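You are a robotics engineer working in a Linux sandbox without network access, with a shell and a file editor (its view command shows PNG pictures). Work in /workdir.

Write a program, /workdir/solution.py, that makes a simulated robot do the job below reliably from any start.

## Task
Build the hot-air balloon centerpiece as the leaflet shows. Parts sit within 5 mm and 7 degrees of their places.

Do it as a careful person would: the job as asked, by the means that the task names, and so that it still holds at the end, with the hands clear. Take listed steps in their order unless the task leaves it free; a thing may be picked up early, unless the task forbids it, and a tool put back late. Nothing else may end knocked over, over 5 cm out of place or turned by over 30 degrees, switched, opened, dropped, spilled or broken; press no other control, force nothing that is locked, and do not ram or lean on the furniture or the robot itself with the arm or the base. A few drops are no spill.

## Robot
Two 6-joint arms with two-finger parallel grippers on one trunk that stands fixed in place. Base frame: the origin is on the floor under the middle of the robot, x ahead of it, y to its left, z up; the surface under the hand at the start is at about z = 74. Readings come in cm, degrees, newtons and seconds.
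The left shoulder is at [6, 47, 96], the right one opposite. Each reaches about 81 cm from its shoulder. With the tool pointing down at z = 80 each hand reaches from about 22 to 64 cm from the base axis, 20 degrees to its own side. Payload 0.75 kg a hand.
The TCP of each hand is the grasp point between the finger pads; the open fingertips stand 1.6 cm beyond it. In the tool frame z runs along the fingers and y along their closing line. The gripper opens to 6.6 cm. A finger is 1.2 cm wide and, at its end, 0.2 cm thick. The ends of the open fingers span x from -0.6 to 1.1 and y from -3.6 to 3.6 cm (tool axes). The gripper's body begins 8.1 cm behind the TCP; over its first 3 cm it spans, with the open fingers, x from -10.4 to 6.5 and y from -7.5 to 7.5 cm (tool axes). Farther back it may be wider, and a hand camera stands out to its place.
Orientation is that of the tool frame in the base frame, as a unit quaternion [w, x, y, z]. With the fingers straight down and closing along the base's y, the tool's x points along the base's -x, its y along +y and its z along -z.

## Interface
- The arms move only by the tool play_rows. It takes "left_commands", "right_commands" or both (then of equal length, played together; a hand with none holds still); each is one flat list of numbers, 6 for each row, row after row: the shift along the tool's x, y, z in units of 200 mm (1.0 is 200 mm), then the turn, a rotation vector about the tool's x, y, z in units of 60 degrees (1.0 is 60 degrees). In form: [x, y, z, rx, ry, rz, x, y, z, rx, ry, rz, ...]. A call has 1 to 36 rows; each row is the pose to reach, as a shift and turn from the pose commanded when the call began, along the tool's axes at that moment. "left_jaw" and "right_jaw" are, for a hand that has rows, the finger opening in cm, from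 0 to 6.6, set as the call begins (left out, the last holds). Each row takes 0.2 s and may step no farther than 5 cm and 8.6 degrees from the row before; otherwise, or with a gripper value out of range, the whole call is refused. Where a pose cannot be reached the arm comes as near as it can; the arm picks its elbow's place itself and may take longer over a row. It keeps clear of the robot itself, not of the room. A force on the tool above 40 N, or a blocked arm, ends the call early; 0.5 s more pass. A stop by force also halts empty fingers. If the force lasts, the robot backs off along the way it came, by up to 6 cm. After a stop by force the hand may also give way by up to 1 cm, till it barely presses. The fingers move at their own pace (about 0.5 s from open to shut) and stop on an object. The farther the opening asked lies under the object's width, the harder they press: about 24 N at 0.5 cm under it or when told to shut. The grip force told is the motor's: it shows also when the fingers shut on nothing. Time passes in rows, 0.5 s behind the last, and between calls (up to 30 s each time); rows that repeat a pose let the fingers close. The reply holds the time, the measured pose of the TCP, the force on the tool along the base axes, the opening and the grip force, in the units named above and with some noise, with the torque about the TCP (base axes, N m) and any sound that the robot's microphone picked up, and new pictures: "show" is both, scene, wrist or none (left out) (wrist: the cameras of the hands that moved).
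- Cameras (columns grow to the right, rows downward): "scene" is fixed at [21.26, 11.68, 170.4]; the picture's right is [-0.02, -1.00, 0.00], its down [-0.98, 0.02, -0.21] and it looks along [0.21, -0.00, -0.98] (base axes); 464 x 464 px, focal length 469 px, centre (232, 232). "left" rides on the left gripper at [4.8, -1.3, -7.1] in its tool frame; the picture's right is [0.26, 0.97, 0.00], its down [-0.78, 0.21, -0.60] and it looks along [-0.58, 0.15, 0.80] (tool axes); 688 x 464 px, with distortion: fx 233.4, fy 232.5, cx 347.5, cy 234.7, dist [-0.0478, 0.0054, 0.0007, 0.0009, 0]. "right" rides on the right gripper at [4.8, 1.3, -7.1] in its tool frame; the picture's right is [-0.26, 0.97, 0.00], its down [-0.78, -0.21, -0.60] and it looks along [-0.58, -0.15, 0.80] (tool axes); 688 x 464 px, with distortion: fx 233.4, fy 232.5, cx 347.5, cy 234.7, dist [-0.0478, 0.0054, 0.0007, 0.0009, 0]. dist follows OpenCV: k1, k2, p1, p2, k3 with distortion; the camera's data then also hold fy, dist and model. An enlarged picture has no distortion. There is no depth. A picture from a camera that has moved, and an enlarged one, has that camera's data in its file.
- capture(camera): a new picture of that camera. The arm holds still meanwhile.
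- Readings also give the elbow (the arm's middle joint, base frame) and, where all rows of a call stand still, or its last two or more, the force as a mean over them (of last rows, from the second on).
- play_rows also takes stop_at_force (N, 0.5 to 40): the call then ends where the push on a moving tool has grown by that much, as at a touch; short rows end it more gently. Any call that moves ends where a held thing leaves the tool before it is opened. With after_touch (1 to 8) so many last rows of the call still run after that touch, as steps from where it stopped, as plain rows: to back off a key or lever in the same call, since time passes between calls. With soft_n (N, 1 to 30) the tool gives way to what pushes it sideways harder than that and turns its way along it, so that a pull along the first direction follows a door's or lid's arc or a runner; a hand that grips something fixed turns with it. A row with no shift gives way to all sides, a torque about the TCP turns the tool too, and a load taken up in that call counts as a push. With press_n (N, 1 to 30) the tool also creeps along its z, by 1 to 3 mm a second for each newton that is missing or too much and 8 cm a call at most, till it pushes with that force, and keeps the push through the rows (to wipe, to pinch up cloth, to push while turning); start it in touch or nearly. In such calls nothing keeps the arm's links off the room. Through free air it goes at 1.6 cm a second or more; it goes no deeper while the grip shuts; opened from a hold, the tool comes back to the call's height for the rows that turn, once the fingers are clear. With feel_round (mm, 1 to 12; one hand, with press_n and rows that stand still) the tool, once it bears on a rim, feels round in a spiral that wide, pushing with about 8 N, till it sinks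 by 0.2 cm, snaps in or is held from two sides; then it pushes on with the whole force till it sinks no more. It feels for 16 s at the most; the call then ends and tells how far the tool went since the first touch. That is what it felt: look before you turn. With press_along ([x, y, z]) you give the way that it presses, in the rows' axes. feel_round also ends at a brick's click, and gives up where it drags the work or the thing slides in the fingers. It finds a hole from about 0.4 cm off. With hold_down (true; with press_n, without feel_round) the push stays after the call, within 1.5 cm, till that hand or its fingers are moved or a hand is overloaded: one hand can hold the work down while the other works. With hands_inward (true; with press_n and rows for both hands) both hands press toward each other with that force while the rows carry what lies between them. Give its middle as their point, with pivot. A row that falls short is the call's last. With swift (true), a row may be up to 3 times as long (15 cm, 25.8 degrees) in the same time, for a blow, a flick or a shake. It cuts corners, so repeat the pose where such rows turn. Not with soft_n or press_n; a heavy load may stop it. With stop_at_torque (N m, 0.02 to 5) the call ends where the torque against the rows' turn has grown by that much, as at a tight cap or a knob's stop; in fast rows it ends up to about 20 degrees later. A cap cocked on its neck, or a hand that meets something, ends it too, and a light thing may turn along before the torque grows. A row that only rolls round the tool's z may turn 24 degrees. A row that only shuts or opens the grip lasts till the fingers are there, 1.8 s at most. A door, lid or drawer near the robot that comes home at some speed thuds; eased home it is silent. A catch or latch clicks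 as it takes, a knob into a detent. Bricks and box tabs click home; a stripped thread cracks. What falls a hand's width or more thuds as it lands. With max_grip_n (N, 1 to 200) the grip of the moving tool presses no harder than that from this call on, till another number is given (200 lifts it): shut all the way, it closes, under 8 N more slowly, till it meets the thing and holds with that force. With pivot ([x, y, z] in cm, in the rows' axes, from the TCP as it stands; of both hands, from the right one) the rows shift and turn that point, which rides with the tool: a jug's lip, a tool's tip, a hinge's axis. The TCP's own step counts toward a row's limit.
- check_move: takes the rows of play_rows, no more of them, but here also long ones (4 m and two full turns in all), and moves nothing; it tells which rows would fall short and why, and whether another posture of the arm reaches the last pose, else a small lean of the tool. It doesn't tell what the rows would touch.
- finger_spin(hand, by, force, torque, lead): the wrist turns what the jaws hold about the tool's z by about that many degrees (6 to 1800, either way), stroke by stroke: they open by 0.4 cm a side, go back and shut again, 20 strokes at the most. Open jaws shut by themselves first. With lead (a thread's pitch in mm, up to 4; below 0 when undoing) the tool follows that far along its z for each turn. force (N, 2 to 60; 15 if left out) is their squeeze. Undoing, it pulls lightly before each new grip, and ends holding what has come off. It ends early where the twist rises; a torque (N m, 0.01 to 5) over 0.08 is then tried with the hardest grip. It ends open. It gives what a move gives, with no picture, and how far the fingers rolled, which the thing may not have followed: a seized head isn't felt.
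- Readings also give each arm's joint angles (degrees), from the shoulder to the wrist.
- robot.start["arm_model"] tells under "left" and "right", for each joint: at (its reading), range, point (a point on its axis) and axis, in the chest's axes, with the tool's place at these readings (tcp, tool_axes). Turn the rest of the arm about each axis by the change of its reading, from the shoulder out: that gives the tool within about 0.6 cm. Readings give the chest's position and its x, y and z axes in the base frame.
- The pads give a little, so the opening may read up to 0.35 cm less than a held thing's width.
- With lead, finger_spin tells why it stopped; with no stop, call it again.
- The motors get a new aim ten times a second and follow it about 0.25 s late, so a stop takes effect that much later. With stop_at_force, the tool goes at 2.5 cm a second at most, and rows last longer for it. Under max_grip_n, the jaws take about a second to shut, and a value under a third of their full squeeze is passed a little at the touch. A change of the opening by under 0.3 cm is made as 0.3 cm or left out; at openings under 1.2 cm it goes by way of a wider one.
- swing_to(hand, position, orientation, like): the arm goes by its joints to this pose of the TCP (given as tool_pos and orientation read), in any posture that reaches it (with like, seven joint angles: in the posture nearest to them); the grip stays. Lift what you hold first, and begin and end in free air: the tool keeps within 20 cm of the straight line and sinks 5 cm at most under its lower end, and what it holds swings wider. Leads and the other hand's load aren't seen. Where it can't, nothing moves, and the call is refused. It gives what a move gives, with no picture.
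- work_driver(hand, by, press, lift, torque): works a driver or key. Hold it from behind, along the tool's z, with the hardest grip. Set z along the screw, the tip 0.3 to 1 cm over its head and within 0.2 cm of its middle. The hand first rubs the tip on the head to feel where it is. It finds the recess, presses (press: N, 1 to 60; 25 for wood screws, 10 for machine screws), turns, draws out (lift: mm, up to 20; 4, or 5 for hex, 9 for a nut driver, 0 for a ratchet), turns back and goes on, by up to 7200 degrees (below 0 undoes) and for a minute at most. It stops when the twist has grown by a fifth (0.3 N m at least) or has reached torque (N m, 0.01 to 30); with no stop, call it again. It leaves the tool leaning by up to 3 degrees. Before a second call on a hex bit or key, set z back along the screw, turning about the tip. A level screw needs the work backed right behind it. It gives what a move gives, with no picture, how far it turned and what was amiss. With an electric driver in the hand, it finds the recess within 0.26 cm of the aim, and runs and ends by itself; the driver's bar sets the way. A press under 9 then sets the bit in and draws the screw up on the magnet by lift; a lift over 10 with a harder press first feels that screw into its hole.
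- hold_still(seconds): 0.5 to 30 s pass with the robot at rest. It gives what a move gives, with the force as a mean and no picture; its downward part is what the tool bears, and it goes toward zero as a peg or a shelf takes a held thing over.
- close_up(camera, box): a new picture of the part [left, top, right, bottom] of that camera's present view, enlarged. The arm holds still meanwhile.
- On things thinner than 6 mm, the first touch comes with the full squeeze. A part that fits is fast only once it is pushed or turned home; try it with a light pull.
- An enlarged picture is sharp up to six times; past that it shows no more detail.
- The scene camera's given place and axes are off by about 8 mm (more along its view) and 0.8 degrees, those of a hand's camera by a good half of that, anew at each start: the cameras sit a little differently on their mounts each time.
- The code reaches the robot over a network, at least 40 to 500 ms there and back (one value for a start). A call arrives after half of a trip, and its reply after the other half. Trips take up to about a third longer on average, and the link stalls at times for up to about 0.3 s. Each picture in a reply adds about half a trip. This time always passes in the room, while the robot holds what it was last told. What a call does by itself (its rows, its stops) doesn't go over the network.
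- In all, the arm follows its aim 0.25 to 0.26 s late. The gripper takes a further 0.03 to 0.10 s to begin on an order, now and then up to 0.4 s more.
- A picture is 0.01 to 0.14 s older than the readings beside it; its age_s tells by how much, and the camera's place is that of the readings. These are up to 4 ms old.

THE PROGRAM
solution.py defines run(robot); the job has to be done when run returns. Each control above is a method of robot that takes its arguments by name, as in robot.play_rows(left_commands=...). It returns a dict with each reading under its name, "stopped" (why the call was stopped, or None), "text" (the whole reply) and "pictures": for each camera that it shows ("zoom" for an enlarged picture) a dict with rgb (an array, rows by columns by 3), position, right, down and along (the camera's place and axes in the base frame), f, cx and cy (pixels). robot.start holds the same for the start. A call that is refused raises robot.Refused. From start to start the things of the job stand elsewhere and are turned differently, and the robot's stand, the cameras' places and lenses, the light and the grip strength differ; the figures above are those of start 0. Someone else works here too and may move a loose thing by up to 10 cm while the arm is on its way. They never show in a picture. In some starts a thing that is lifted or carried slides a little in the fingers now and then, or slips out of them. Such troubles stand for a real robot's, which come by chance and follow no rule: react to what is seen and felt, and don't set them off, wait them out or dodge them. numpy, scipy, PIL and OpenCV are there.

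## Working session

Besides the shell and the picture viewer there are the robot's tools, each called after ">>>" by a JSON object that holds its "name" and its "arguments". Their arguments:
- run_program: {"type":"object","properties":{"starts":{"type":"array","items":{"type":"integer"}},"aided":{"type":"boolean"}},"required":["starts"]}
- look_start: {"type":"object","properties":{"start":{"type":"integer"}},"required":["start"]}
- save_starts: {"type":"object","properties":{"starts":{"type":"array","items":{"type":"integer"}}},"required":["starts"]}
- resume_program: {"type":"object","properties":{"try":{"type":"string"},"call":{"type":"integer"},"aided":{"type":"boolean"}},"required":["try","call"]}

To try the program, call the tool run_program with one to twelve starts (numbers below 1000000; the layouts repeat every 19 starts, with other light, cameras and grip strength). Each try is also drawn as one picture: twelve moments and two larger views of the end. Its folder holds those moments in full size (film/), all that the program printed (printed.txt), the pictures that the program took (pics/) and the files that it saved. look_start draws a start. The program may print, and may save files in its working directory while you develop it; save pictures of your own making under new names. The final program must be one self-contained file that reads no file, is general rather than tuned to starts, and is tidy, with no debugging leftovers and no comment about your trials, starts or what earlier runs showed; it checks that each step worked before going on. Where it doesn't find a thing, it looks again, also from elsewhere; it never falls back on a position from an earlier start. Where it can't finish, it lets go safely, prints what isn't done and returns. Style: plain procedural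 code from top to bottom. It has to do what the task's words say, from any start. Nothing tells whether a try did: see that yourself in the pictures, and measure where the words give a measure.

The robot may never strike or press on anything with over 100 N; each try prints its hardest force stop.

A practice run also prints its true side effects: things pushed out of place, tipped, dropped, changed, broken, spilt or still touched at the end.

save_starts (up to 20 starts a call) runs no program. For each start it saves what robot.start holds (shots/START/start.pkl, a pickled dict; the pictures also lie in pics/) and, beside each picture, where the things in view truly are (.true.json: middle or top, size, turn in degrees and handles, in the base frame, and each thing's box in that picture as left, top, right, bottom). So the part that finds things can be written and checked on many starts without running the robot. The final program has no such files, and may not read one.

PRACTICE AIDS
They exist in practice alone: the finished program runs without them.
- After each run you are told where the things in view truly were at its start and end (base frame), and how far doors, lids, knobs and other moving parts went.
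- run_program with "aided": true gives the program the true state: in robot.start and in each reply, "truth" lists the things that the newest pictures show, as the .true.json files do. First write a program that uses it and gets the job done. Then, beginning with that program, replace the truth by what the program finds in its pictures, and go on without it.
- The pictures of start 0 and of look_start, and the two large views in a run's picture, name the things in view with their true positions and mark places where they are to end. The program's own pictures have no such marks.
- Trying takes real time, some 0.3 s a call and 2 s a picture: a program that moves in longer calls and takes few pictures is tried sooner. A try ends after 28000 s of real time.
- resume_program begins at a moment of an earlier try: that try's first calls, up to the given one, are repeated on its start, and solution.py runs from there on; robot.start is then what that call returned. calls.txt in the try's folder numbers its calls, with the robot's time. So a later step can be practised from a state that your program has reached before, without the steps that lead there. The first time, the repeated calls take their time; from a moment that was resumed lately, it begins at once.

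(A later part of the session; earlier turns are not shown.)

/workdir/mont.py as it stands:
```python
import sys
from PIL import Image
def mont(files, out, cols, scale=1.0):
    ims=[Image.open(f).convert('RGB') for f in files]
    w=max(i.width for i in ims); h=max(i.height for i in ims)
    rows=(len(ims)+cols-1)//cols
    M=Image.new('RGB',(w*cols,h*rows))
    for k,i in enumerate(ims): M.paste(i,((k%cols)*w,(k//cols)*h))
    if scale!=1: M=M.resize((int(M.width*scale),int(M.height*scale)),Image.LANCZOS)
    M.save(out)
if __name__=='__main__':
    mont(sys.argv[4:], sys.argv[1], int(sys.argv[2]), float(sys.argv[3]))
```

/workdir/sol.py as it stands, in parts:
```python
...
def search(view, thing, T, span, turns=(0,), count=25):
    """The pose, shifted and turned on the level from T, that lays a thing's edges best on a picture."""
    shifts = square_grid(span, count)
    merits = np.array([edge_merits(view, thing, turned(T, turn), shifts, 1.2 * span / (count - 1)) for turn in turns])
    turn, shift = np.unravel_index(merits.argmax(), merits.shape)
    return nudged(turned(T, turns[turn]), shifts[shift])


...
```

>>> {"name": "run_program", "arguments": {"starts": [100,101,102,103,104,105,106,107,108,109,110,111], "aided": false}}

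```text
start 100: the program ran to its end; ended at 1203 s after 440 calls; force stops 0; side effects: none; picture: runs/031_start100/film.png
truly, at the start (base frame, cm): wooden balloon basket middle [35.8, 3.2, 76.0], turned -99.0 degrees; yellow mint cup middle [58.8, 18.6, 75.7], turned 1.0 degrees; wide blue straw middle [38.9, 26.6, 79.4], turned -90.0 degrees; wide blue straw middle [44.1, 26.6, 79.4], turned -90.0 degrees; wide blue straw middle [38.9, 21.4, 79.4], turned -90.0 degrees; wide blue straw middle [44.1, 21.4, 79.4], turned -90.0 degrees; white balloon collar middle [35.2, -24.0, 74.9], turned -129.0 degrees; striped paper balloon middle [48.0, -17.5, 81.3], turned -90.0 degrees; gold star topper middle [52.5, 19.8, 77.4], turned -90.0 degrees; small chalkboard middle [52.5, 13.2, 77.9], turned -90.0 degrees
truly, at the end (base frame, cm): wooden balloon basket middle [33.1, 0.5, 76.0], turned -30.0 degrees; yellow mint cup middle [34.0, 2.2, 77.9], turned -28.0 degrees; wide blue straw middle [33.1, 5.9, 79.8], turned -128.0 degrees; wide blue straw middle [37.9, 3.1, 79.8], turned -126.0 degrees; wide blue straw middle [30.2, 1.1, 79.8], turned -99.0 degrees; wide blue straw middle [35.1, -1.8, 79.8], turned -97.0 degrees; white balloon collar middle [34.1, 2.1, 84.6], turned -120.0 degrees; striped paper balloon middle [34.0, 2.1, 90.9], turned -90.0 degrees; gold star topper middle [34.0, 2.2, 98.7], turned -30.0 degrees; small chalkboard middle [30.8, -3.5, 77.7], turned -30.0 degrees; pink cart wheel middle [29.5, -49.3, 79.1], turned -90.0 degrees
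The centerpiece is built.

start 101: the program ran to its end; ended at 1454 s after 475 calls; force stops 0; side effects: none; picture: runs/031_start101/film.png
truly, at the start (base frame, cm): wooden balloon basket middle [39.3, 10.9, 76.0], turned 96.0 degrees; yellow mint cup middle [45.0, 22.2, 75.7], turned -169.0 degrees; wide blue straw middle [38.9, 36.6, 79.4], turned -90.0 degrees; wide blue straw middle [44.1, 36.6, 79.4], turned -90.0 degrees; wide blue straw middle [38.9, 31.4, 79.4], turned -90.0 degrees; wide blue straw middle [44.1, 31.4, 79.4], turned -90.0 degrees; white balloon collar middle [32.1, -6.6, 74.9], turned 143.0 degrees; striped paper balloon middle [48.0, -7.5, 81.3], turned -90.0 degrees; gold star topper middle [52.5, 29.8, 77.4], turned -90.0 degrees; small chalkboard middle [52.5, 23.2, 77.9], turned -90.0 degrees; leaflet middle [69.2, 15.5, 87.3], turned -104.0 degrees
truly, at the end (base frame, cm): wooden balloon basket middle [33.4, 0.7, 76.0], turned -30.0 degrees; yellow mint cup middle [34.2, 2.3, 77.9], turned 154.0 degrees; wide blue straw middle [33.3, 6.1, 79.8], turned -98.0 degrees; wide blue straw middle [38.1, 3.3, 79.8], turned -126.0 degrees; wide blue straw middle [30.5, 1.2, 79.8], turned -144.0 degrees; wide blue straw middle [35.3, -1.6, 79.8], turned -143.0 degrees; white balloon collar middle [34.3, 2.3, 84.6], turned 150.0 degrees; striped paper balloon middle [34.4, 2.3, 90.9], turned -91.0 degrees; gold star topper middle [34.4, 2.2, 98.7], turned -30.0 degrees; small chalkboard middle [31.1, -3.4, 77.7], turned -30.0 degrees
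The centerpiece is built.

start 102: the program ran to its end; ended at 1288 s after 480 calls; force stops 0; side effects: none; picture: runs/031_start102/film.png
truly, at the start (base frame, cm): wooden balloon basket middle [47.2, 22.8, 76.0], turned 180.0 degrees; yellow mint cup middle [49.8, 5.6, 75.7], turned 157.0 degrees; wide blue straw middle [43.9, 36.6, 79.4], turned -90.0 degrees; wide blue straw middle [49.1, 36.6, 79.4], turned -90.0 degrees; wide blue straw middle [43.9, 31.4, 79.4], turned -90.0 degrees; wide blue straw middle [49.1, 31.4, 79.4], turned -90.0 degrees; white balloon collar middle [38.6, -6.3, 74.9], turned 114.0 degrees; striped paper balloon middle [53.0, -7.5, 81.3], turned -90.0 degrees; gold star topper middle [57.5, 29.8, 77.4], turned -90.0 degrees; small chalkboard middle [57.5, 23.2, 77.9], turned -90.0 degrees
truly, at the end (base frame, cm): wooden balloon basket middle [33.6, 4.5, 76.0], turned -28.0 degrees; yellow mint cup middle [34.4, 6.2, 77.9], turned 152.0 degrees; wide blue straw middle [33.4, 10.0, 79.8], turned -94.0 degrees; wide blue straw middle [38.3, 7.3, 79.8], turned 143.0 degrees; wide blue straw middle [30.7, 5.1, 79.8], turned -141.0 degrees; wide blue straw middle [35.6, 2.4, 79.8], turned -120.0 degrees; white balloon collar middle [34.5, 6.2, 84.6], turned 152.0 degrees; striped paper balloon middle [34.4, 6.1, 90.9], turned -88.0 degrees; gold star topper middle [34.5, 6.1, 98.7], turned -27.0 degrees; small chalkboard middle [31.4, 0.4, 77.7], turned -29.0 degrees; pink cart wheel middle [34.5, -39.3, 79.1], turned -90.0 degrees; white scalloped rail middle [40.5, -44.5, 76.5], turned -90.0 degrees
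The centerpiece is built.

start 103: the program ran to its end; ended at 1278 s after 453 calls; force stops 0; side effects: none; picture: runs/031_start103/film.png
truly, at the start (base frame, cm): wooden balloon basket middle [46.5, 12.2, 76.0], turned 22.0 degrees; yellow mint cup middle [41.4, -1.4, 75.7], turned -83.0 degrees; wide blue straw middle [43.9, 31.6, 79.4], turned -90.0 degrees; wide blue straw middle [49.1, 31.6, 79.4], turned -90.0 degrees; wide blue straw middle [43.9, 26.4, 79.4], turned -90.0 degrees; wide blue straw middle [49.1, 26.4, 79.4], turned -90.0 degrees; white balloon collar middle [38.0, -12.7, 74.9], turned -45.0 degrees; striped paper balloon middle [53.0, -12.5, 81.3], turned -90.0 degrees; gold star topper middle [57.5, 24.8, 77.4], turned -90.0 degrees; small chalkboard middle [57.5, 18.2, 77.9], turned -90.0 degrees
truly, at the end (base frame, cm): wooden balloon basket middle [33.5, 0.6, 76.0], turned -30.0 degrees; yellow mint cup middle [34.6, 2.2, 77.9], turned -99.0 degrees; wide blue straw middle [33.4, 6.0, 79.8], turned -124.0 degrees; wide blue straw middle [38.3, 3.2, 79.8], turned -123.0 degrees; wide blue straw middle [30.6, 1.2, 79.8], turned -144.0 degrees; wide blue straw middle [35.5, -1.6, 79.8], turned -125.0 degrees; white balloon collar middle [34.5, 2.2, 84.6], turned -30.0 degrees; striped paper balloon middle [34.5, 2.2, 90.9], turned -90.0 degrees; gold star topper middle [34.6, 2.2, 98.7], turned -30.0 degrees; small chalkboard middle [31.2, -3.4, 77.7], turned -30.0 degrees; pink cart wheel middle [34.5, -44.3, 79.1], turned -90.0 degrees; white scalloped rail middle [40.5, -49.5, 76.5], turned -90.0 degrees; white cart upright middle [53.0, -45.0, 81.7], turned -90.0 degrees
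The centerpiece is built.

start 104: the program ran to its end; ended at 1235 s after 496 calls; force stops 0; side effects: none; picture: runs/031_start104/film.png
truly, at the start (base frame, cm): wooden balloon basket middle [37.5, 4.6, 76.0], turned -97.0 degrees; yellow mint cup middle [48.7, -6.9, 75.7], turned 138.0 degrees; wide blue straw middle [38.9, 26.6, 79.4], turned -90.0 degrees; wide blue straw middle [44.1, 26.6, 79.4], turned -90.0 degrees; wide blue straw middle [38.9, 21.4, 79.4], turned -90.0 degrees; wide blue straw middle [44.1, 21.4, 79.4], turned -90.0 degrees; white balloon collar middle [34.0, -19.9, 74.9], turned -80.0 degrees; striped paper balloon middle [48.0, -17.5, 81.3], turned -90.0 degrees; gold star topper middle [52.5, 19.8, 77.4], turned -90.0 degrees; small chalkboard middle [52.5, 13.2, 77.9], turned -90.0 degrees; pink cart wheel middle [29.5, -49.3, 79.1], turned -90.0 degrees
truly, at the end (base frame, cm): wooden balloon basket middle [33.2, 0.4, 76.0], turned -32.0 degrees; yellow mint cup middle [34.2, 1.8, 77.9], turned -113.0 degrees; wide blue straw middle [33.3, 5.8, 79.8], turned -127.0 degrees; wide blue straw middle [38.1, 2.8, 79.8], turned -127.0 degrees; wide blue straw middle [30.3, 1.0, 79.8], turned -99.0 degrees; wide blue straw middle [35.1, -2.0, 79.8], turned -99.0 degrees; white balloon collar middle [34.2, 1.9, 84.6], turned -123.0 degrees; striped paper balloon middle [34.2, 1.9, 90.9], turned -93.0 degrees; gold star topper middle [34.3, 1.9, 98.7], turned -32.0 degrees; small chalkboard middle [30.7, -3.6, 77.7], turned -32.0 degrees; pink cart wheel middle [29.5, -49.3, 79.1], turned -90.0 degrees
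The centerpiece is built.

start 105: the program ran to its end; ended at 1201 s after 474 calls; force stops 0; side effects: none; picture: runs/031_start105/film.png
truly, at the start (base frame, cm): wooden balloon basket middle [46.8, 1.4, 76.0], turned -107.0 degrees; yellow mint cup middle [31.5, 16.5, 75.7], turned -106.0 degrees; wide blue straw middle [38.9, 26.6, 79.4], turned -90.0 degrees; wide blue straw middle [44.1, 26.6, 79.4], turned -90.0 degrees; wide blue straw middle [38.9, 21.4, 79.4], turned -90.0 degrees; wide blue straw middle [44.1, 21.4, 79.4], turned -90.0 degrees; white balloon collar middle [33.4, -19.7, 74.9], turned 65.0 degrees; striped paper balloon middle [48.0, -17.5, 81.3], turned -90.0 degrees; gold star topper middle [52.5, 19.8, 77.4], turned -90.0 degrees; small chalkboard middle [52.5, 13.2, 77.9], turned -90.0 degrees; leaflet middle [70.7, 9.4, 87.3], turned -107.0 degrees
truly, at the end (base frame, cm): wooden balloon basket middle [33.4, 0.5, 76.0], turned -31.0 degrees; yellow mint cup middle [34.3, 2.2, 77.9], turned -100.0 degrees; wide blue straw middle [33.3, 5.9, 79.8], turned -103.0 degrees; wide blue straw middle [38.2, 3.1, 79.8], turned -125.0 degrees; wide blue straw middle [30.5, 1.1, 79.8], turned -116.0 degrees; wide blue straw middle [35.3, -1.7, 79.8], turned -98.0 degrees; white balloon collar middle [34.3, 2.1, 84.6], turned 59.0 degrees; striped paper balloon middle [34.4, 2.1, 90.9], turned -91.0 degrees; gold star topper middle [34.4, 2.1, 98.7], turned -31.0 degrees; small chalkboard middle [31.0, -3.5, 77.7], turned -30.0 degrees
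The centerpiece is built.

start 106: the program ran to its end; ended at 1011 s after 307 calls; force stops 0; side effects: balloon basket on the floor; balloon cup on the floor; balloon board on the floor; picture: runs/031_start106/film.png
truly, at the start (base frame, cm): wooden balloon basket middle [49.0, -1.0, 76.0], turned 132.0 degrees; yellow mint cup middle [37.2, -9.0, 75.7], turned -101.0 degrees; wide blue straw middle [38.9, 26.6, 79.4], turned -90.0 degrees; wide blue straw middle [44.1, 26.6, 79.4], turned -90.0 degrees; wide blue straw middle [38.9, 21.4, 79.4], turned -90.0 degrees; wide blue straw middle [44.1, 21.4, 79.4], turned -90.0 degrees; white balloon collar middle [32.1, -18.8, 74.9], turned -134.0 degrees; striped paper balloon middle [48.0, -17.5, 81.3], turned -90.0 degrees; gold star topper middle [52.5, 19.8, 77.4], turned -90.0 degrees; small chalkboard middle [52.5, 13.2, 77.9], turned -90.0 degrees; leaflet middle [69.1, 1.5, 87.3], turned -85.0 degrees; pink cart wheel middle [29.5, -49.3, 79.1], turned -90.0 degrees
truly, at the end (base frame, cm): wooden balloon basket middle [31.4, 55.8, 4.1], turned -93.0 degrees; yellow mint cup middle [59.1, 53.1, 1.9], turned 141.0 degrees; wide blue straw middle [38.9, 26.6, 79.4], turned -90.0 degrees; wide blue straw middle [44.1, 26.6, 79.4], turned -90.0 degrees; wide blue straw middle [38.9, 21.4, 79.4], turned -90.0 degrees; wide blue straw middle [33.0, 29.2, 78.8], turned -79.0 degrees; white balloon collar middle [32.1, -18.8, 74.9], turned -134.0 degrees; striped paper balloon middle [48.0, -17.5, 81.3], turned -90.0 degrees; gold star topper middle [52.5, 19.8, 77.4], turned -90.0 degrees; small chalkboard middle [-22.2, 27.6, 0.2], turned -171.0 degrees; pink cart wheel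 middle [29.5, -49.3, 79.1], turned -90.0 degrees; pink cart wheel middle [29.5, -59.7, 79.1], turned -90.0 degrees; white cart upright middle [48.0, -50.0, 81.7], turned -90.0 degrees; white cart upright middle [48.0, -59.0, 81.7], turned -90.0 degrees; white scalloped rail middle [35.5, -54.5, 76.5], turned -90.0 degrees; white scalloped rail middle [41.5, -54.5, 76.5], turned -90.0 degrees
I have to stop: I cannot find the basket
Not in place: straw 1, straw 2, straw 3, straw 4, collar, balloon, star

start 107: the program ran to its end; ended at 1279 s after 477 calls; force stops 0; side effects: none; picture: runs/031_start107/film.png
truly, at the start (base frame, cm): wooden balloon basket middle [47.6, 2.8, 76.0], turned 70.0 degrees; yellow mint cup middle [33.5, 0.3, 75.7], turned 133.0 degrees; wide blue straw middle [38.9, 26.6, 79.4], turned -90.0 degrees; wide blue straw middle [44.1, 26.6, 79.4], turned -90.0 degrees; wide blue straw middle [38.9, 21.4, 79.4], turned -90.0 degrees; wide blue straw middle [44.1, 21.4, 79.4], turned -90.0 degrees; white balloon collar middle [31.7, -17.7, 74.9], turned 168.0 degrees; striped paper balloon middle [48.0, -17.5, 81.3], turned -90.0 degrees; gold star topper middle [52.5, 19.8, 77.4], turned -90.0 degrees; small chalkboard middle [52.5, 13.2, 77.9], turned -90.0 degrees; leaflet middle [70.5, 9.4, 87.3], turned -76.0 degrees
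truly, at the end (base frame, cm): wooden balloon basket middle [33.5, 0.1, 76.0], turned -30.0 degrees; yellow mint cup middle [34.4, 1.6, 77.9], turned 153.0 degrees; wide blue straw middle [33.3, 5.5, 79.8], turned -96.0 degrees; wide blue straw middle [38.2, 2.7, 79.8], turned -122.0 degrees; wide blue straw middle [30.6, 0.6, 79.8], turned -116.0 degrees; wide blue straw middle [35.4, -2.1, 79.8], turned -115.0 degrees; white balloon collar middle [34.4, 1.7, 84.6], turned 150.0 degrees; striped paper balloon middle [34.4, 1.8, 90.9], turned -90.0 degrees; gold star topper middle [34.4, 1.8, 98.7], turned -29.0 degrees; small chalkboard middle [31.2, -3.9, 77.7], turned -30.0 degrees; pink cart wheel middle [29.5, -49.3, 79.1], turned -90.0 degrees
The centerpiece is built.

start 108: the program ran to its end; ended at 1233 s after 437 calls; force stops 0; side effects: none; picture: runs/031_start108/film.png
truly, at the start (base frame, cm): wooden balloon basket middle [41.6, 7.7, 76.0], turned -11.0 degrees; yellow mint cup middle [52.3, -2.6, 75.7], turned -98.0 degrees; wide blue straw middle [38.9, 26.6, 79.4], turned -90.0 degrees; wide blue straw middle [44.1, 26.6, 79.4], turned -90.0 degrees; wide blue straw middle [38.9, 21.4, 79.4], turned -90.0 degrees; wide blue straw middle [44.1, 21.4, 79.4], turned -90.0 degrees; white balloon collar middle [35.9, -25.2, 74.9], turned -92.0 degrees; striped paper balloon middle [48.0, -17.5, 81.3], turned -90.0 degrees; gold star topper middle [52.5, 19.8, 77.4], turned -90.0 degrees; small chalkboard middle [52.5, 13.2, 77.9], turned -90.0 degrees; leaflet middle [74.1, 0.4, 87.3], turned -86.0 degrees
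truly, at the end (base frame, cm): wooden balloon basket middle [33.5, 0.4, 76.0], turned -30.0 degrees; yellow mint cup middle [34.4, 1.9, 77.9], turned -85.0 degrees; wide blue straw middle [33.4, 5.8, 79.8], turned -127.0 degrees; wide blue straw middle [38.2, 3.0, 79.8], turned -124.0 degrees; wide blue straw middle [30.6, 1.0, 79.8], turned -97.0 degrees; wide blue straw middle [35.4, -1.8, 79.8], turned -92.0 degrees; white balloon collar middle [34.4, 2.0, 84.6], turned -120.0 degrees; striped paper balloon middle [34.4, 1.9, 90.9], turned -90.0 degrees; gold star topper middle [34.4, 1.9, 98.7], turned -30.0 degrees; small chalkboard middle [31.2, -3.6, 77.7], turned -30.0 degrees; pink cart wheel middle [29.5, -49.3, 79.1], turned -90.0 degrees; white cart upright middle [48.0, -50.0, 81.7], turned -90.0 degrees; white scalloped rail middle [35.5, -54.5, 76.5], turned -90.0 degrees
The centerpiece is built.

start 109: the program ran to its end; ended at 1295 s after 475 calls; force stops 0; side effects: none; picture: runs/031_start109/film.png
truly, at the start (base frame, cm): wooden balloon basket middle [32.9, 2.3, 76.0], turned -140.0 degrees; yellow mint cup middle [32.4, 16.2, 75.7], turned 165.0 degrees; wide blue straw middle [38.9, 26.6, 79.4], turned -90.0 degrees; wide blue straw middle [44.1, 26.6, 79.4], turned -90.0 degrees; wide blue straw middle [38.9, 21.4, 79.4], turned -90.0 degrees; wide blue straw middle [44.1, 21.4, 79.4], turned -90.0 degrees; white balloon collar middle [33.9, -20.9, 74.9], turned 95.0 degrees; striped paper balloon middle [48.0, -17.5, 81.3], turned -90.0 degrees; gold star topper middle [52.5, 19.8, 77.4], turned -90.0 degrees; small chalkboard middle [52.5, 13.2, 77.9], turned -90.0 degrees; leaflet middle [66.5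, 2.4, 87.3], turned -84.0 degrees
truly, at the end (base frame, cm): wooden balloon basket middle [34.1, 0.1, 76.0], turned -34.0 degrees; yellow mint cup middle [35.2, 1.7, 77.9], turned 168.0 degrees; wide blue straw middle [34.3, 5.5, 79.8], turned -101.0 degrees; wide blue straw middle [39.0, 2.4, 79.8], turned -126.0 degrees; wide blue straw middle [31.2, 0.8, 79.8], turned -120.0 degrees; wide blue straw middle [35.9, -2.3, 79.8], turned -101.0 degrees; white balloon collar middle [35.1, 1.6, 84.6], turned 147.0 degrees; striped paper balloon middle [35.2, 1.6, 90.9], turned -93.0 degrees; gold star topper middle [35.1, 1.6, 98.7], turned -34.0 degrees; small chalkboard middle [31.5, -3.7, 77.7], turned -34.0 degrees; pink cart wheel middle [29.5, -49.3, 79.1], turned -90.0 degrees; white cart upright middle [48.0, -50.0, 81.7], turned -90.0 degrees
The centerpiece is built.

start 110: the program ran to its end; ended at 1156 s after 443 calls; force stops 0; side effects: none; picture: runs/031_start110/film.png
truly, at the start (base frame, cm): wooden balloon basket middle [42.4, 2.6, 76.0], turned 9.0 degrees; yellow mint cup middle [58.0, 28.0, 75.7], turned -167.0 degrees; wide blue straw middle [38.9, 26.6, 79.4], turned -90.0 degrees; wide blue straw middle [44.1, 26.6, 79.4], turned -90.0 degrees; wide blue straw middle [38.9, 21.4, 79.4], turned -90.0 degrees; wide blue straw middle [44.1, 21.4, 79.4], turned -90.0 degrees; white balloon collar middle [35.5, -26.1, 74.9], turned 8.0 degrees; striped paper balloon middle [48.0, -17.5, 81.3], turned -90.0 degrees; gold star topper middle [52.5, 19.8, 77.4], turned -90.0 degrees; small chalkboard middle [52.5, 13.2, 77.9], turned -90.0 degrees; leaflet middle [68.9, -4.9, 87.3], turned -91.0 degrees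; pink cart wheel middle [29.5, -49.3, 79.1], turned -90.0 degrees
truly, at the end (base frame, cm): wooden balloon basket middle [33.7, 0.6, 76.0], turned -32.0 degrees; yellow mint cup middle [34.8, 2.1, 77.9], turned 160.0 degrees; wide blue straw middle [33.8, 6.0, 79.8], turned -98.0 degrees; wide blue straw middle [38.6, 3.0, 79.8], turned -124.0 degrees; wide blue straw middle [30.8, 1.2, 79.8], turned -117.0 degrees; wide blue straw middle [35.6, -1.8, 79.8], turned -118.0 degrees; white balloon collar middle [34.7, 2.1, 84.6], turned 58.0 degrees; striped paper balloon middle [34.8, 2.2, 90.9], turned -93.0 degrees; gold star topper middle [34.8, 2.2, 98.7], turned -32.0 degrees; small chalkboard middle [31.2, -3.3, 77.7], turned -33.0 degrees; pink cart wheel middle [29.5, -49.3, 79.1], turned -90.0 degrees
The centerpiece is built.

start 111: the program ran to its end; ended at 1167 s after 441 calls; force stops 0; side effects: none; picture: runs/031_start111/film.png
truly, at the start (base frame, cm): wooden balloon basket middle [35.6, -2.0, 76.0], turned -51.0 degrees; yellow mint cup middle [49.4, 4.0, 75.7], turned -139.0 degrees; wide blue straw middle [38.9, 26.6, 79.4], turned -90.0 degrees; wide blue straw middle [44.1, 26.6, 79.4], turned -90.0 degrees; wide blue straw middle [38.9, 21.4, 79.4], turned -90.0 degrees; wide blue straw middle [44.1, 21.4, 79.4], turned -90.0 degrees; white balloon collar middle [36.4, -21.1, 74.9], turned -167.0 degrees; striped paper balloon middle [48.0, -17.5, 81.3], turned -90.0 degrees; gold star topper middle [52.5, 19.8, 77.4], turned -90.0 degrees; small chalkboard middle [52.5, 13.2, 77.9], turned -90.0 degrees; leaflet middle [69.3, -10.7, 87.3], turned -105.0 degrees
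truly, at the end (base frame, cm): wooden balloon basket middle [33.3, -0.3, 76.0], turned -30.0 degrees; yellow mint cup middle [34.3, 1.4, 77.9], turned -147.0 degrees; wide blue straw middle [33.2, 5.1, 79.8], turned -126.0 degrees; wide blue straw middle [38.1, 2.3, 79.8], turned -126.0 degrees; wide blue straw middle [30.4, 0.3, 79.8], turned -97.0 degrees; wide blue straw middle [35.3, -2.5, 79.8], turned -97.0 degrees; white balloon collar middle [34.3, 1.3, 84.6], turned 150.0 degrees; striped paper balloon middle [34.2, 1.4, 90.9], turned -91.0 degrees; gold star topper middle [34.3, 1.4, 98.7], turned -32.0 degrees; small chalkboard middle [31.0, -4.3, 77.7], turned -30.0 degrees; pink cart wheel middle [29.5, -49.3, 79.1], turned -90.0 degrees
The centerpiece is built.
```

View /workdir/runs/031_start106/film.png

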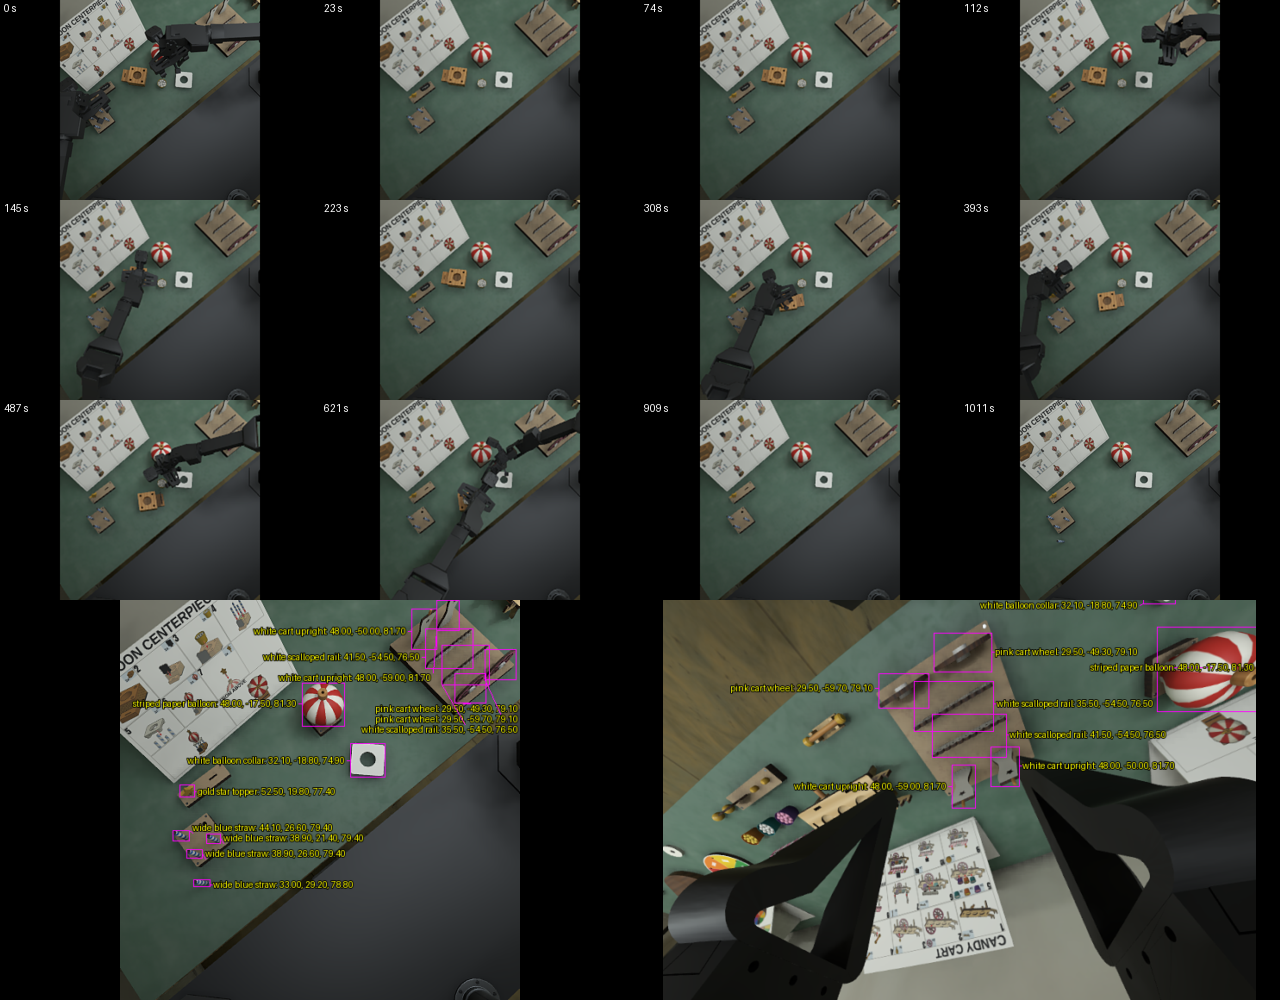

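```bash
cd /workdir; ls runs/031_start106; ls runs/031_start106/pics | wc -l; sed -n 150,235p runs/031_start106/calls.txt | cut -c1-200
```

```text
calls.txt
film
film.png
pics
printed.txt
solution.py
248
150 452.7 s play_rows
151 452.7 s close_up
152 452.8 s close_up
153 455.6 s play_rows
154 457.0 s play_rows
155 458.5 s play_rows
156 461.3 s play_rows
157 468.1 s play_rows
158 471.6 s play_rows
159 471.6 s close_up
160 478.4 s play_rows
161 478.4 s close_up
162 478.6 s close_up
163 478.8 s close_up
164 487.0 s play_rows
165 487.0 s close_up
166 489.2 s play_rows
167 490.6 s play_rows
168 492.0 s play_rows
169 494.4 s play_rows
170 495.7 s play_rows
171 497.1 s play_rows
172 497.2 s close_up
173 501.5 s play_rows
174 504.9 s play_rows
175 510.0 s play_rows
176 510.1 s close_up
177 512.4 s play_rows
178 512.5 s close_up
179 514.2 s play_rows
180 515.6 s play_rows
181 519.0 s play_rows
182 519.0 s close_up
183 521.3 s play_rows
184 523.1 s play_rows
185 524.5 s play_rows
186 526.0 s play_rows
187 528.8 s play_rows
188 532.1 s play_rows
189 532.2 s close_up
190 540.5 s play_rows
191 540.6 s close_up
192 540.8 s close_up
193 546.0 s play_rows
194 546.0 s close_up
195 548.2 s play_rows
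196 549.5 s play_rows
197 550.9 s play_rows
198 553.3 s play_rows
199 553.3 s close_up
200 556.7 s play_rows
201 560.0 s play_rows
202 566.0 s play_rows
203 588.7 s play_rows
204 588.8 s close_up
205 588.8 s close_up
206 591.5 s play_rows
207 592.9 s play_rows
208 592.9 s close_up
209 593.0 s close_up
210 594.9 s play_rows
211 596.2 s play_rows
212 604.0 s play_rows
213 607.0 s play_rows
214 607.2 s close_up
215 607.3 s close_up
216 611.2 s play_rows
217 611.2 s close_up
218 611.3 s close_up
219 614.4 s play_rows
220 615.8 s play_rows
221 617.3 s play_rows
222 617.3 s close_up
223 617.4 s close_up
224 619.3 s play_rows
225 620.9 s play_rows
226 622.2 s play_rows
227 623.6 s play_rows
228 625.0 s play_rows
229 632.7 s play_rows
230 635.5 s play_rows
231 635.5 s close_up
232 635.6 s close_up
233 640.3 s play_rows
234 642.3 s play_rows
235 644.2 s play_rows
```

```bash
cd /workdir; sed -n 235,275p runs/031_start106/calls.txt | tr '\n' ';' | sed 's/play_rows/P/g; s/close_up/Z/g'; echo; ls runs/031_start106/pics | grep png | tr '\n' ' ' | cut -c1100-2600; ls runs/031_start106/film
```

```text
235 644.2 s P;236 644.3 s Z;237 644.4 s Z;238 651.5 s P;239 651.5 s Z;240 651.6 s Z;241 656.3 s P;242 658.4 s P;243 666.3 s P;244 668.1 s P;245 673.9 s P;246 674.0 s Z;247 683.1 s P;248 683.2 s Z;249 692.3 s P;250 692.4 s Z;251 703.2 s P;252 704.4 s P;253 704.5 s Z;254 711.8 s P;255 711.9 s Z;256 720.8 s P;257 720.8 s Z;258 758.5 s P;259 760.1 s P;260 760.1 s Z;261 764.1 s P;262 764.2 s Z;263 769.7 s P;264 769.8 s Z;265 806.6 s P;266 806.9 s Z;267 812.4 s Z;268 817.1 s Z;269 827.2 s P;270 827.2 s Z;271 839.9 s P;272 840.0 s Z;273 854.3 s P;274 855.2 s P;275 860.2 s P;
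oom.png 247_zoom.png 248_zoom.png 253_zoom.png 254_zoom.png 256_zoom.png 257_zoom.png 261_zoom.png 262_zoom.png 271_zoom.png 272_zoom.png 276_zoom.png 277_zoom.png 279_zoom.png 280_zoom.png 287_zoom.png 289_zoom.png 292_zoom.png 295_zoom.png 297_zoom.png 299_zoom.png 303_zoom.png 305_zoom.png 307_zoom.png 310_zoom.png 311_zoom.png 312_zoom.png 314_zoom.png 316_zoom.png 321_zoom.png 323_zoom.png 326_zoom.png 328_zoom.png 332_zoom.png 334_zoom.png 337_zoom.png 339_zoom.png 343_zoom.png 345_zoom.png 349_zoom.png 
00_0s.png
01_23s.png
02_74s.png
03_112s.png
04_145s.png
05_223s.png
06_308s.png
07_393s.png
08_487s.png
09_621s.png
10_909s.png
11_1011s.png
```

```bash
cd /workdir/runs/031_start106/pics; ls *.png | tail -50 | tr '\n' ' '; cd /workdir; python3 mont.py tmp/m.png 4 0.5 $(for n in 239 240 247 248 253 254 256 257 261 262 271 272 276 277 279 280; do echo runs/031_start106/pics/${n}_zoom.png; done)
```

```text
208_zoom.png 212_zoom.png 214_zoom.png 219_zoom.png 226_zoom.png 228_zoom.png 229_zoom.png 232_zoom.png 237_zoom.png 243_zoom.png 244_zoom.png 247_zoom.png 248_zoom.png 253_zoom.png 254_zoom.png 256_zoom.png 257_zoom.png 261_zoom.png 262_zoom.png 271_zoom.png 272_zoom.png 276_zoom.png 277_zoom.png 279_zoom.png 280_zoom.png 287_zoom.png 289_zoom.png 292_zoom.png 295_zoom.png 297_zoom.png 299_zoom.png 303_zoom.png 305_zoom.png 307_zoom.png 310_zoom.png 311_zoom.png 312_zoom.png 314_zoom.png 316_zoom.png 321_zoom.png 323_zoom.png 326_zoom.png 328_zoom.png 332_zoom.png 334_zoom.png 337_zoom.png 339_zoom.png 343_zoom.png 345_zoom.png 349_zoom.png Traceback (most recent call last):
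  File "/workdir/mont.py", line 12, in <module>
    mont(sys.argv[4:], sys.argv[1], int(sys.argv[2]), float(sys.argv[3]))
    ~~~~^^^^^^^^^^^^^^^^^^^^^^^^^^^^^^^^^^^^^^^^^^^^^^^^^^^^^^^^^^^^^^^^^
  File "/workdir/mont.py", line 4, in mont
    ims=[Image.open(f).convert('RGB') for f in files]
         ~~~~~~~~~~^^^
    fp = builtins.open(filename, "rb")
FileNotFoundError: [Errno 2] No such file or directory: 'runs/031_start106/pics/239_zoom.png'
```

View /workdir/tmp/m.png

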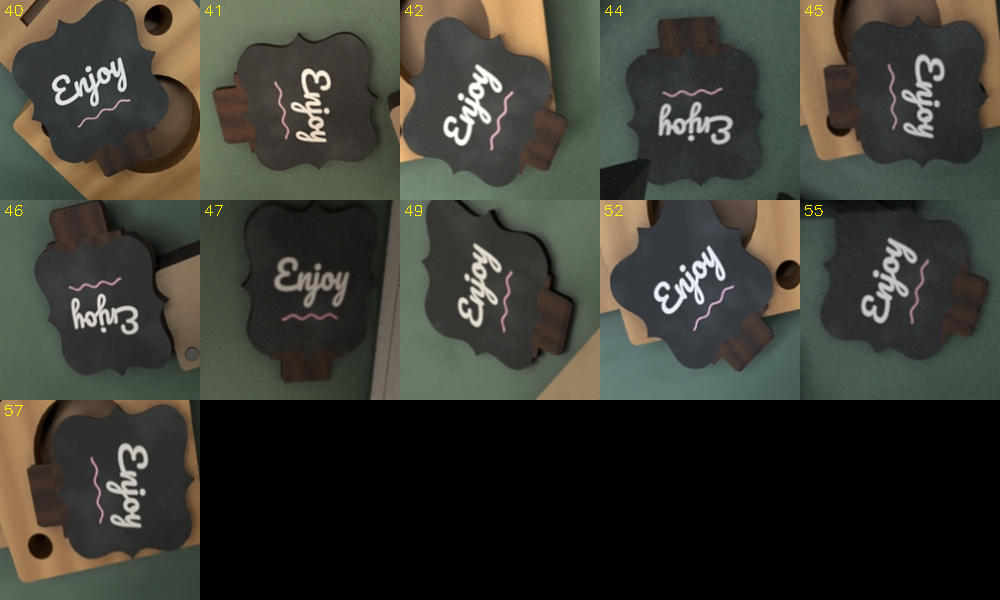

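```bash
cd /workdir; python3 mont.py tmp/m.png 4 0.55 $(for n in 243 244 247 248 253 254 256 257 261 262 271 272 276 277 279 280 287 289 292 295; do echo runs/031_start106/pics/${n}_zoom.png; done)
```

```text
(no output)
```

View /workdir/tmp/m.png

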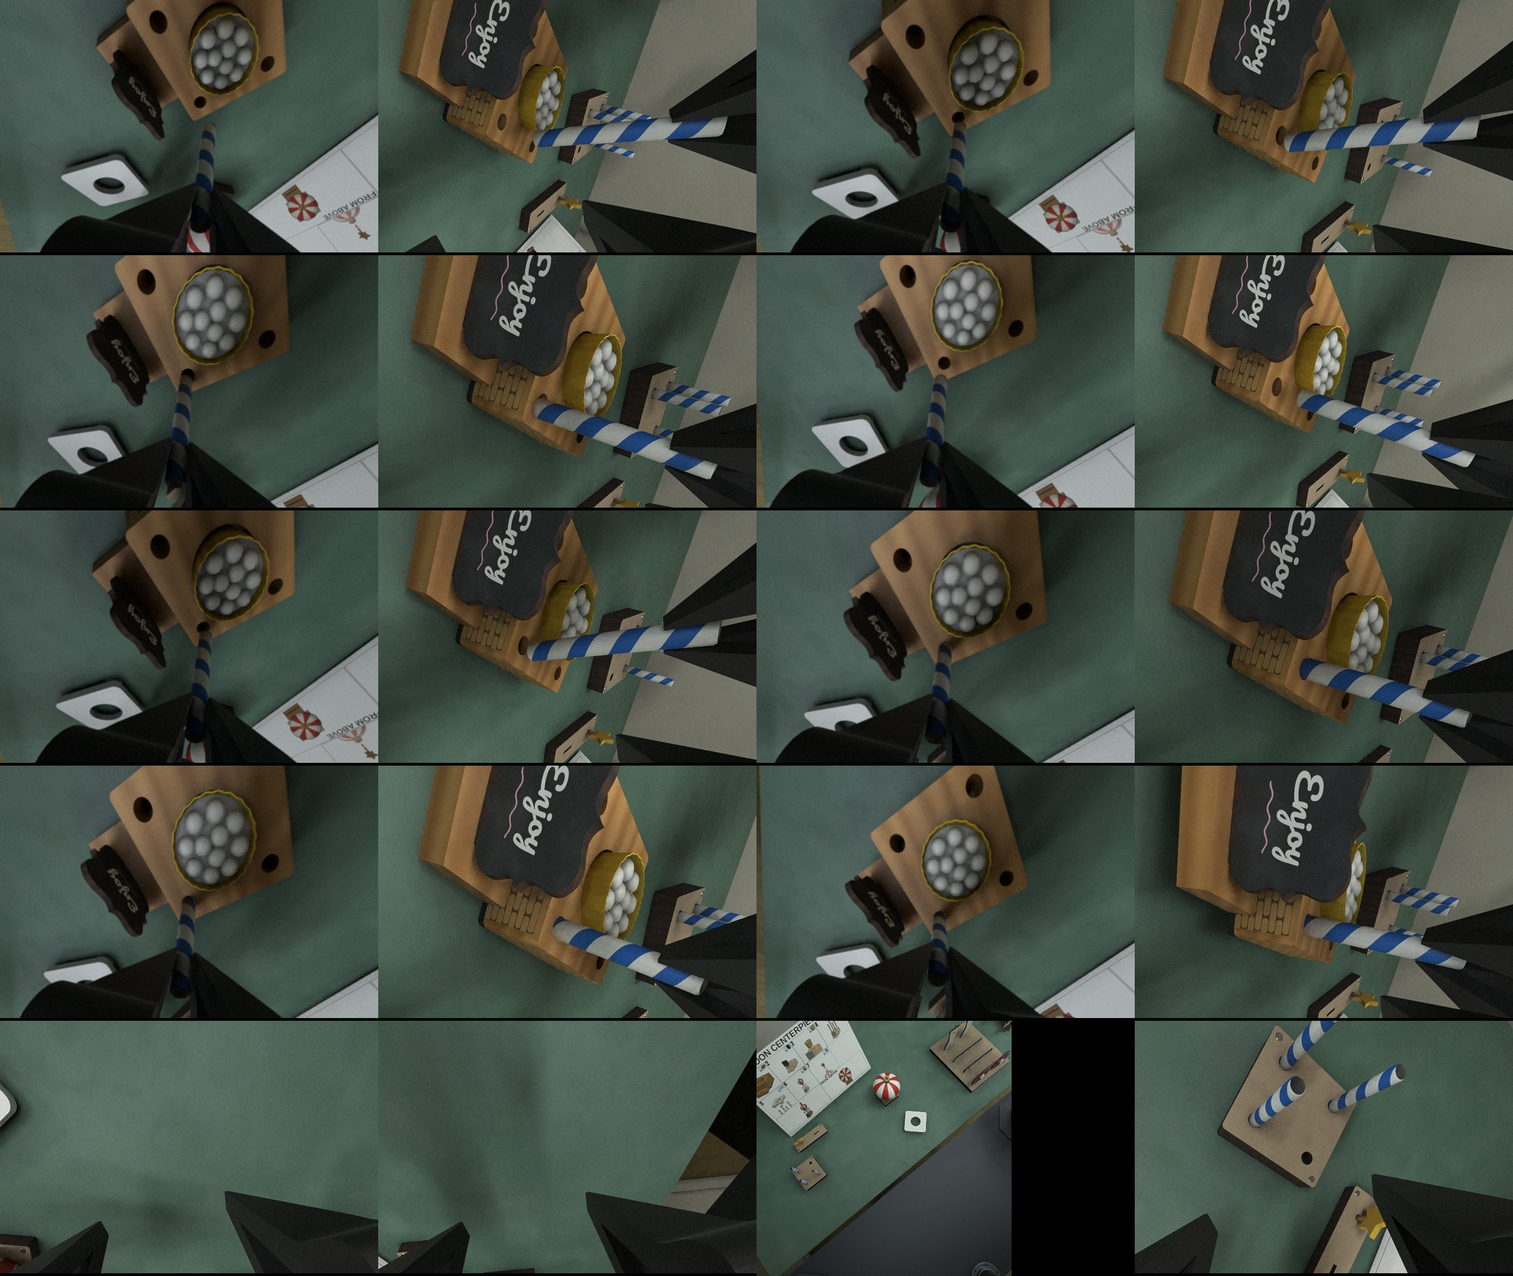

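```bash
cd /workdir; cat > solution.py <<'E'
import numpy as np
def show(tag,r):
    print(tag,r.get('left_tool_pos'),r.get('left_orientation'),'F',r.get('left_contact_force'),'M',r.get('left_moment'),r.get('left_finger_gap'))
    for t in r.get('truth') or []:
        if 'basket' in t['name'] or ('straw' in t['name'] and t['centre'][1]<12): print('   ',t)
def run(robot):
    show('start',robot.start)
    show('still',robot.hold_still(seconds=1))
    r=robot.capture(camera='right'); show('cap',r)
    r=robot.play_rows(left_commands=[0]*6*6,left_jaw=2.6); show('open',r)
    r=robot.capture(camera='right'); show('cap',r)
E
```

```text
(no output)
```

>>> {"name": "resume_program", "arguments": {"try": "031_start106", "call": 235, "aided": true}}

```text
start 106: the program ran to its end; ended at 648 s after 4 calls; force stops 0; side effects: none; picture: runs/032_start106/film.png
truly, at the start (base frame, cm): wooden balloon basket middle [49.0, -1.0, 76.0], turned 132.0 degrees; yellow mint cup middle [37.2, -9.0, 75.7], turned -101.0 degrees; wide blue straw middle [38.9, 26.6, 79.4], turned -90.0 degrees; wide blue straw middle [44.1, 26.6, 79.4], turned -90.0 degrees; wide blue straw middle [38.9, 21.4, 79.4], turned -90.0 degrees; wide blue straw middle [44.1, 21.4, 79.4], turned -90.0 degrees; white balloon collar middle [32.1, -18.8, 74.9], turned -134.0 degrees; striped paper balloon middle [48.0, -17.5, 81.3], turned -90.0 degrees; gold star topper middle [52.5, 19.8, 77.4], turned -90.0 degrees; small chalkboard middle [52.5, 13.2, 77.9], turned -90.0 degrees; leaflet middle [69.1, 1.5, 87.3], turned -85.0 degrees; pink cart wheel middle [29.5, -49.3, 79.1], turned -90.0 degrees
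truly, at the end (base frame, cm): wooden balloon basket middle [33.7, 0.3, 76.0], turned -31.0 degrees; yellow mint cup middle [34.7, 1.8, 77.9], turned -110.0 degrees; wide blue straw middle [38.9, 26.6, 79.4], turned -90.0 degrees; wide blue straw middle [44.1, 26.6, 79.4], turned -90.0 degrees; wide blue straw middle [38.9, 21.4, 79.4], turned -90.0 degrees; wide blue straw middle [35.6, -2.0, 79.8], turned -109.0 degrees; white balloon collar middle [32.1, -18.8, 74.9], turned -134.0 degrees; striped paper balloon middle [48.0, -17.5, 81.3], turned -90.0 degrees; gold star topper middle [52.5, 19.8, 77.4], turned -90.0 degrees; small chalkboard middle [31.3, -3.8, 77.7], turned -31.0 degrees; leaflet middle [69.1, 1.5, 87.3], turned -85.0 degrees; pink cart wheel middle [29.5, -49.3, 79.1], turned -90.0 degrees; white cart upright middle [48.0, -50.0, 81.7], turned -90.0 degrees; white scalloped rail middle [41.5, -54.5, 76.5], turned -90.0 degrees
start [35.24, -3.37, 85.39] [0.102, 0.585, 0.804, -0.034] F [-0.4, 1.5, 2.7] M [-0.07, 0.0, -0.03] 0.86
    {'name': 'wooden balloon basket', 'centre': [33.7, 0.3, 76.0], 'size': [8.2, 11.9, 4.0], 'yaw': -31.0, 'tilt': 0, 'foot_top_z': [74.0, 78.0]}
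    {'name': 'wide blue straw', 'centre': [35.6, -2.3, 81.2], 'size': [1.0, 1.0, 9.6], 'yaw': -118.0, 'tilt': 5, 'foot_top_z': [76.3, 86.0]}
still [35.24, -3.36, 85.39] [0.102, 0.585, 0.804, -0.034] F [0.3, 2.2, 2.3] M [-0.1, 0.01, -0.03] 0.86
    {'name': 'wooden balloon basket', 'centre': [33.7, 0.3, 76.0], 'size': [8.2, 11.9, 4.0], 'yaw': -31.0, 'tilt': 0, 'foot_top_z': [74.0, 78.0]}
    {'name': 'wide blue straw', 'centre': [35.6, -2.3, 81.2], 'size': [1.0, 1.0, 9.6], 'yaw': -118.0, 'tilt': 5, 'foot_top_z': [76.3, 86.0]}
cap None None F None M None None
    {'name': 'wooden balloon basket', 'centre': [33.7, 0.3, 76.0], 'size': [8.2, 11.9, 4.0], 'yaw': -31.0, 'tilt': 0, 'foot_top_z': [74.0, 78.0]}
    {'name': 'wide blue straw', 'centre': [35.6, -2.3, 81.2], 'size': [1.0, 1.0, 9.6], 'yaw': -118.0, 'tilt': 5, 'foot_top_z': [76.3, 86.0]}
open [35.23, -3.35, 85.36] [0.101, 0.585, 0.804, -0.033] F [-0.6, 1.0, 1.0] M [0.0, 0.02, -0.04] 2.56
    {'name': 'wooden balloon basket', 'centre': [33.7, 0.3, 76.0], 'size': [8.2, 11.9, 4.0], 'yaw': -31.0, 'tilt': 0, 'foot_top_z': [74.0, 78.0]}
    {'name': 'wide blue straw', 'centre': [35.6, -2.0, 79.8], 'size': [1.0, 1.0, 9.6], 'yaw': -109.0, 'tilt': 0, 'foot_top_z': [75.0, 84.6]}
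cap None None F None M None None
    {'name': 'wooden balloon basket', 'centre': [33.7, 0.3, 76.0], 'size': [8.2, 11.9, 4.0], 'yaw': -31.0, 'tilt': 0, 'foot_top_z': [74.0, 78.0]}
    {'name': 'wide blue straw', 'centre': [35.6, -2.0, 79.8], 'size': [1.0, 1.0, 9.6], 'yaw': -109.0, 'tilt': 0, 'foot_top_z': [75.0, 84.6]}
```

```bash
cd /workdir; cp sol.py solution.py; cat > tmp/q2.py <<'E'
import glob,re
import numpy as np
rows={}
for d in sorted(glob.glob('runs/029_start*')+glob.glob('runs/030_start*')):
    L=open(d+'/log.txt').read().split('\n'); name=None
    for i,l in enumerate(L):
        m=re.search(r'> join (straw \d|\w+)',l)
        if m: name=m.group(1)
        if '= lower' in l:
            j=i-1; al=[]
            while '< enter' not in L[j]:
                if ' along ' in L[j]: al.append(L[j])
                j-=1
            al=al[::-1]
            zs=[float(re.search(r' at \[\s*(\S+)\s+(\S+)\s+([\d.]+)',a).group(3)) for a in al]
            ms=[[float(v) for v in re.search(r'miss \[([^\]]*)\]',a).group(1).split()] for a in al]
            f=[x for x in L[j:i] if ' fit ' in x]
            t=re.search(r'tilt (\S+)',f[-1]).group(1) if f else ''
            f0=[x for x in L[:j] if ' fit ' in x][-1]; t0=re.search(r'tilt (\S+)',f0).group(1)
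            rows.setdefault(name.split()[0],[]).append((d[-2:],name,len(zs),zs[-1] if zs else 0,round(ms[-1][2],2) if ms else 0,round(max(np.hypot(*m[:2]) for m in ms),2) if ms else 0,t0,t,l.split('->')[1].split()[0]))
for k,v in rows.items():
    v.sort(key=lambda r:-r[4]); print(k,len(v))
    for r in v[:8 if k=='straw' else 4]: print('   ',r)
print(sorted(r[7] for r in rows['straw'])[-12:]); print(sorted(r[6] for r in rows['straw'])[-12:])
E
python3 tmp/q2.py
```

```text
board 16
    ('29', 'board', 1, 80.17, 0.29, np.float64(0.1), '0.5/1', '', 'True')
    ('32', 'board', 1, 80.18, 0.25, np.float64(0.07), '0.6/1', '', 'True')
    ('34', 'board', 1, 80.29, 0.25, np.float64(0.13), '0.9/1', '', 'True')
    ('37', 'board', 1, 80.25, 0.25, np.float64(0.03), '0.8/1', '', 'True')
cup 24
    ('47', 'cup', 4, 80.01, 0.32, np.float64(0.15), '1.1/1', '', 'True')
    ('55', 'cup', 2, 80.34, 0.27, np.float64(0.05), '1.8/2', '', 'True')
    ('42', 'cup', 2, 79.87, 0.22, np.float64(0.09), '1.5/2', '', 'True')
    ('37', 'cup', 2, 80.07, 0.17, np.float64(0.14), '2.1/2', '', 'True')
straw 97
    ('46', 'straw 1', 3, 85.88, 0.69, np.float64(0.35), '0.3/0', '3.8/4', 'False')
    ('30', 'straw 4', 4, 85.07, 0.67, np.float64(0.25), '0.4/0', '3.6/3', 'True')
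    ('36', 'straw 4', 3, 84.77, 0.63, np.float64(0.21), '2.4/2', '2.7/3', 'True')
    ('46', 'straw 3', 4, 84.74, 0.63, np.float64(0.31), '0.6/1', '3.7/4', 'True')
    ('32', 'straw 4', 3, 85.22, 0.61, np.float64(0.18), '1.1/1', '3.1/3', 'True')
    ('41', 'straw 1', 4, 84.32, 0.52, np.float64(0.21), '0.8/1', '1.9/2', 'True')
    ('47', 'straw 4', 4, 84.4, 0.37, np.float64(0.19), '0.8/1', '2.2/2', 'True')
    ('30', 'straw 1', 5, 84.24, 0.25, np.float64(0.11), '1.4/2', '0.5/0', 'True')
collar 22
    ('43', 'collar', 1, 86.01, 0.31, np.float64(0.18), '0.3/0', '', 'True')
    ('42', 'collar', 1, 85.86, 0.28, np.float64(0.07), '0.5/0', '', 'True')
    ('29', 'collar', 1, 85.96, 0.23, np.float64(0.11), '0.1/0', '', 'True')
    ('35', 'collar', 1, 85.92, 0.19, np.float64(0.04), '0.1/0', '', 'True')
balloon 22
    ('47', 'balloon', 2, 98.03, 0.33, np.float64(0.04), '0.8/1', '', 'True')
    ('42', 'balloon', 1, 97.68, 0.25, np.float64(0.08), '1.1/1', '', 'True')
    ('55', 'balloon', 1, 97.87, 0.24, np.float64(0.1), '1.3/1', '', 'True')
    ('57', 'balloon', 1, 97.83, 0.2, np.float64(0.16), '0.2/0', '', 'True')
star 21
    ('30', 'star', 2, 100.73, 0.23, np.float64(0.13), '0.4/0', '', 'True')
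    ('35', 'star', 2, 100.79, 0.23, np.float64(0.11), '0.6/0', '', 'True')
    ('38', 'star', 2, 100.81, 0.22, np.float64(0.16), '0.6/1', '', 'True')
    ('29', 'star', 2, 101.04, 0.2, np.float64(0.13), '0.6/0', '', 'True')
['1.8/2', '1.8/2', '1.9/179', '1.9/2', '1.9/2', '2.2/2', '2.5/1', '2.7/3', '3.1/3', '3.6/3', '3.7/4', '3.8/4']
['1.9/2', '1.9/2', '1.9/2', '2.0/2', '2.0/2', '2.1/2', '2.1/2', '2.1/2', '2.4/2', '2.5/2', '2.8/3', '8.0/8']
```

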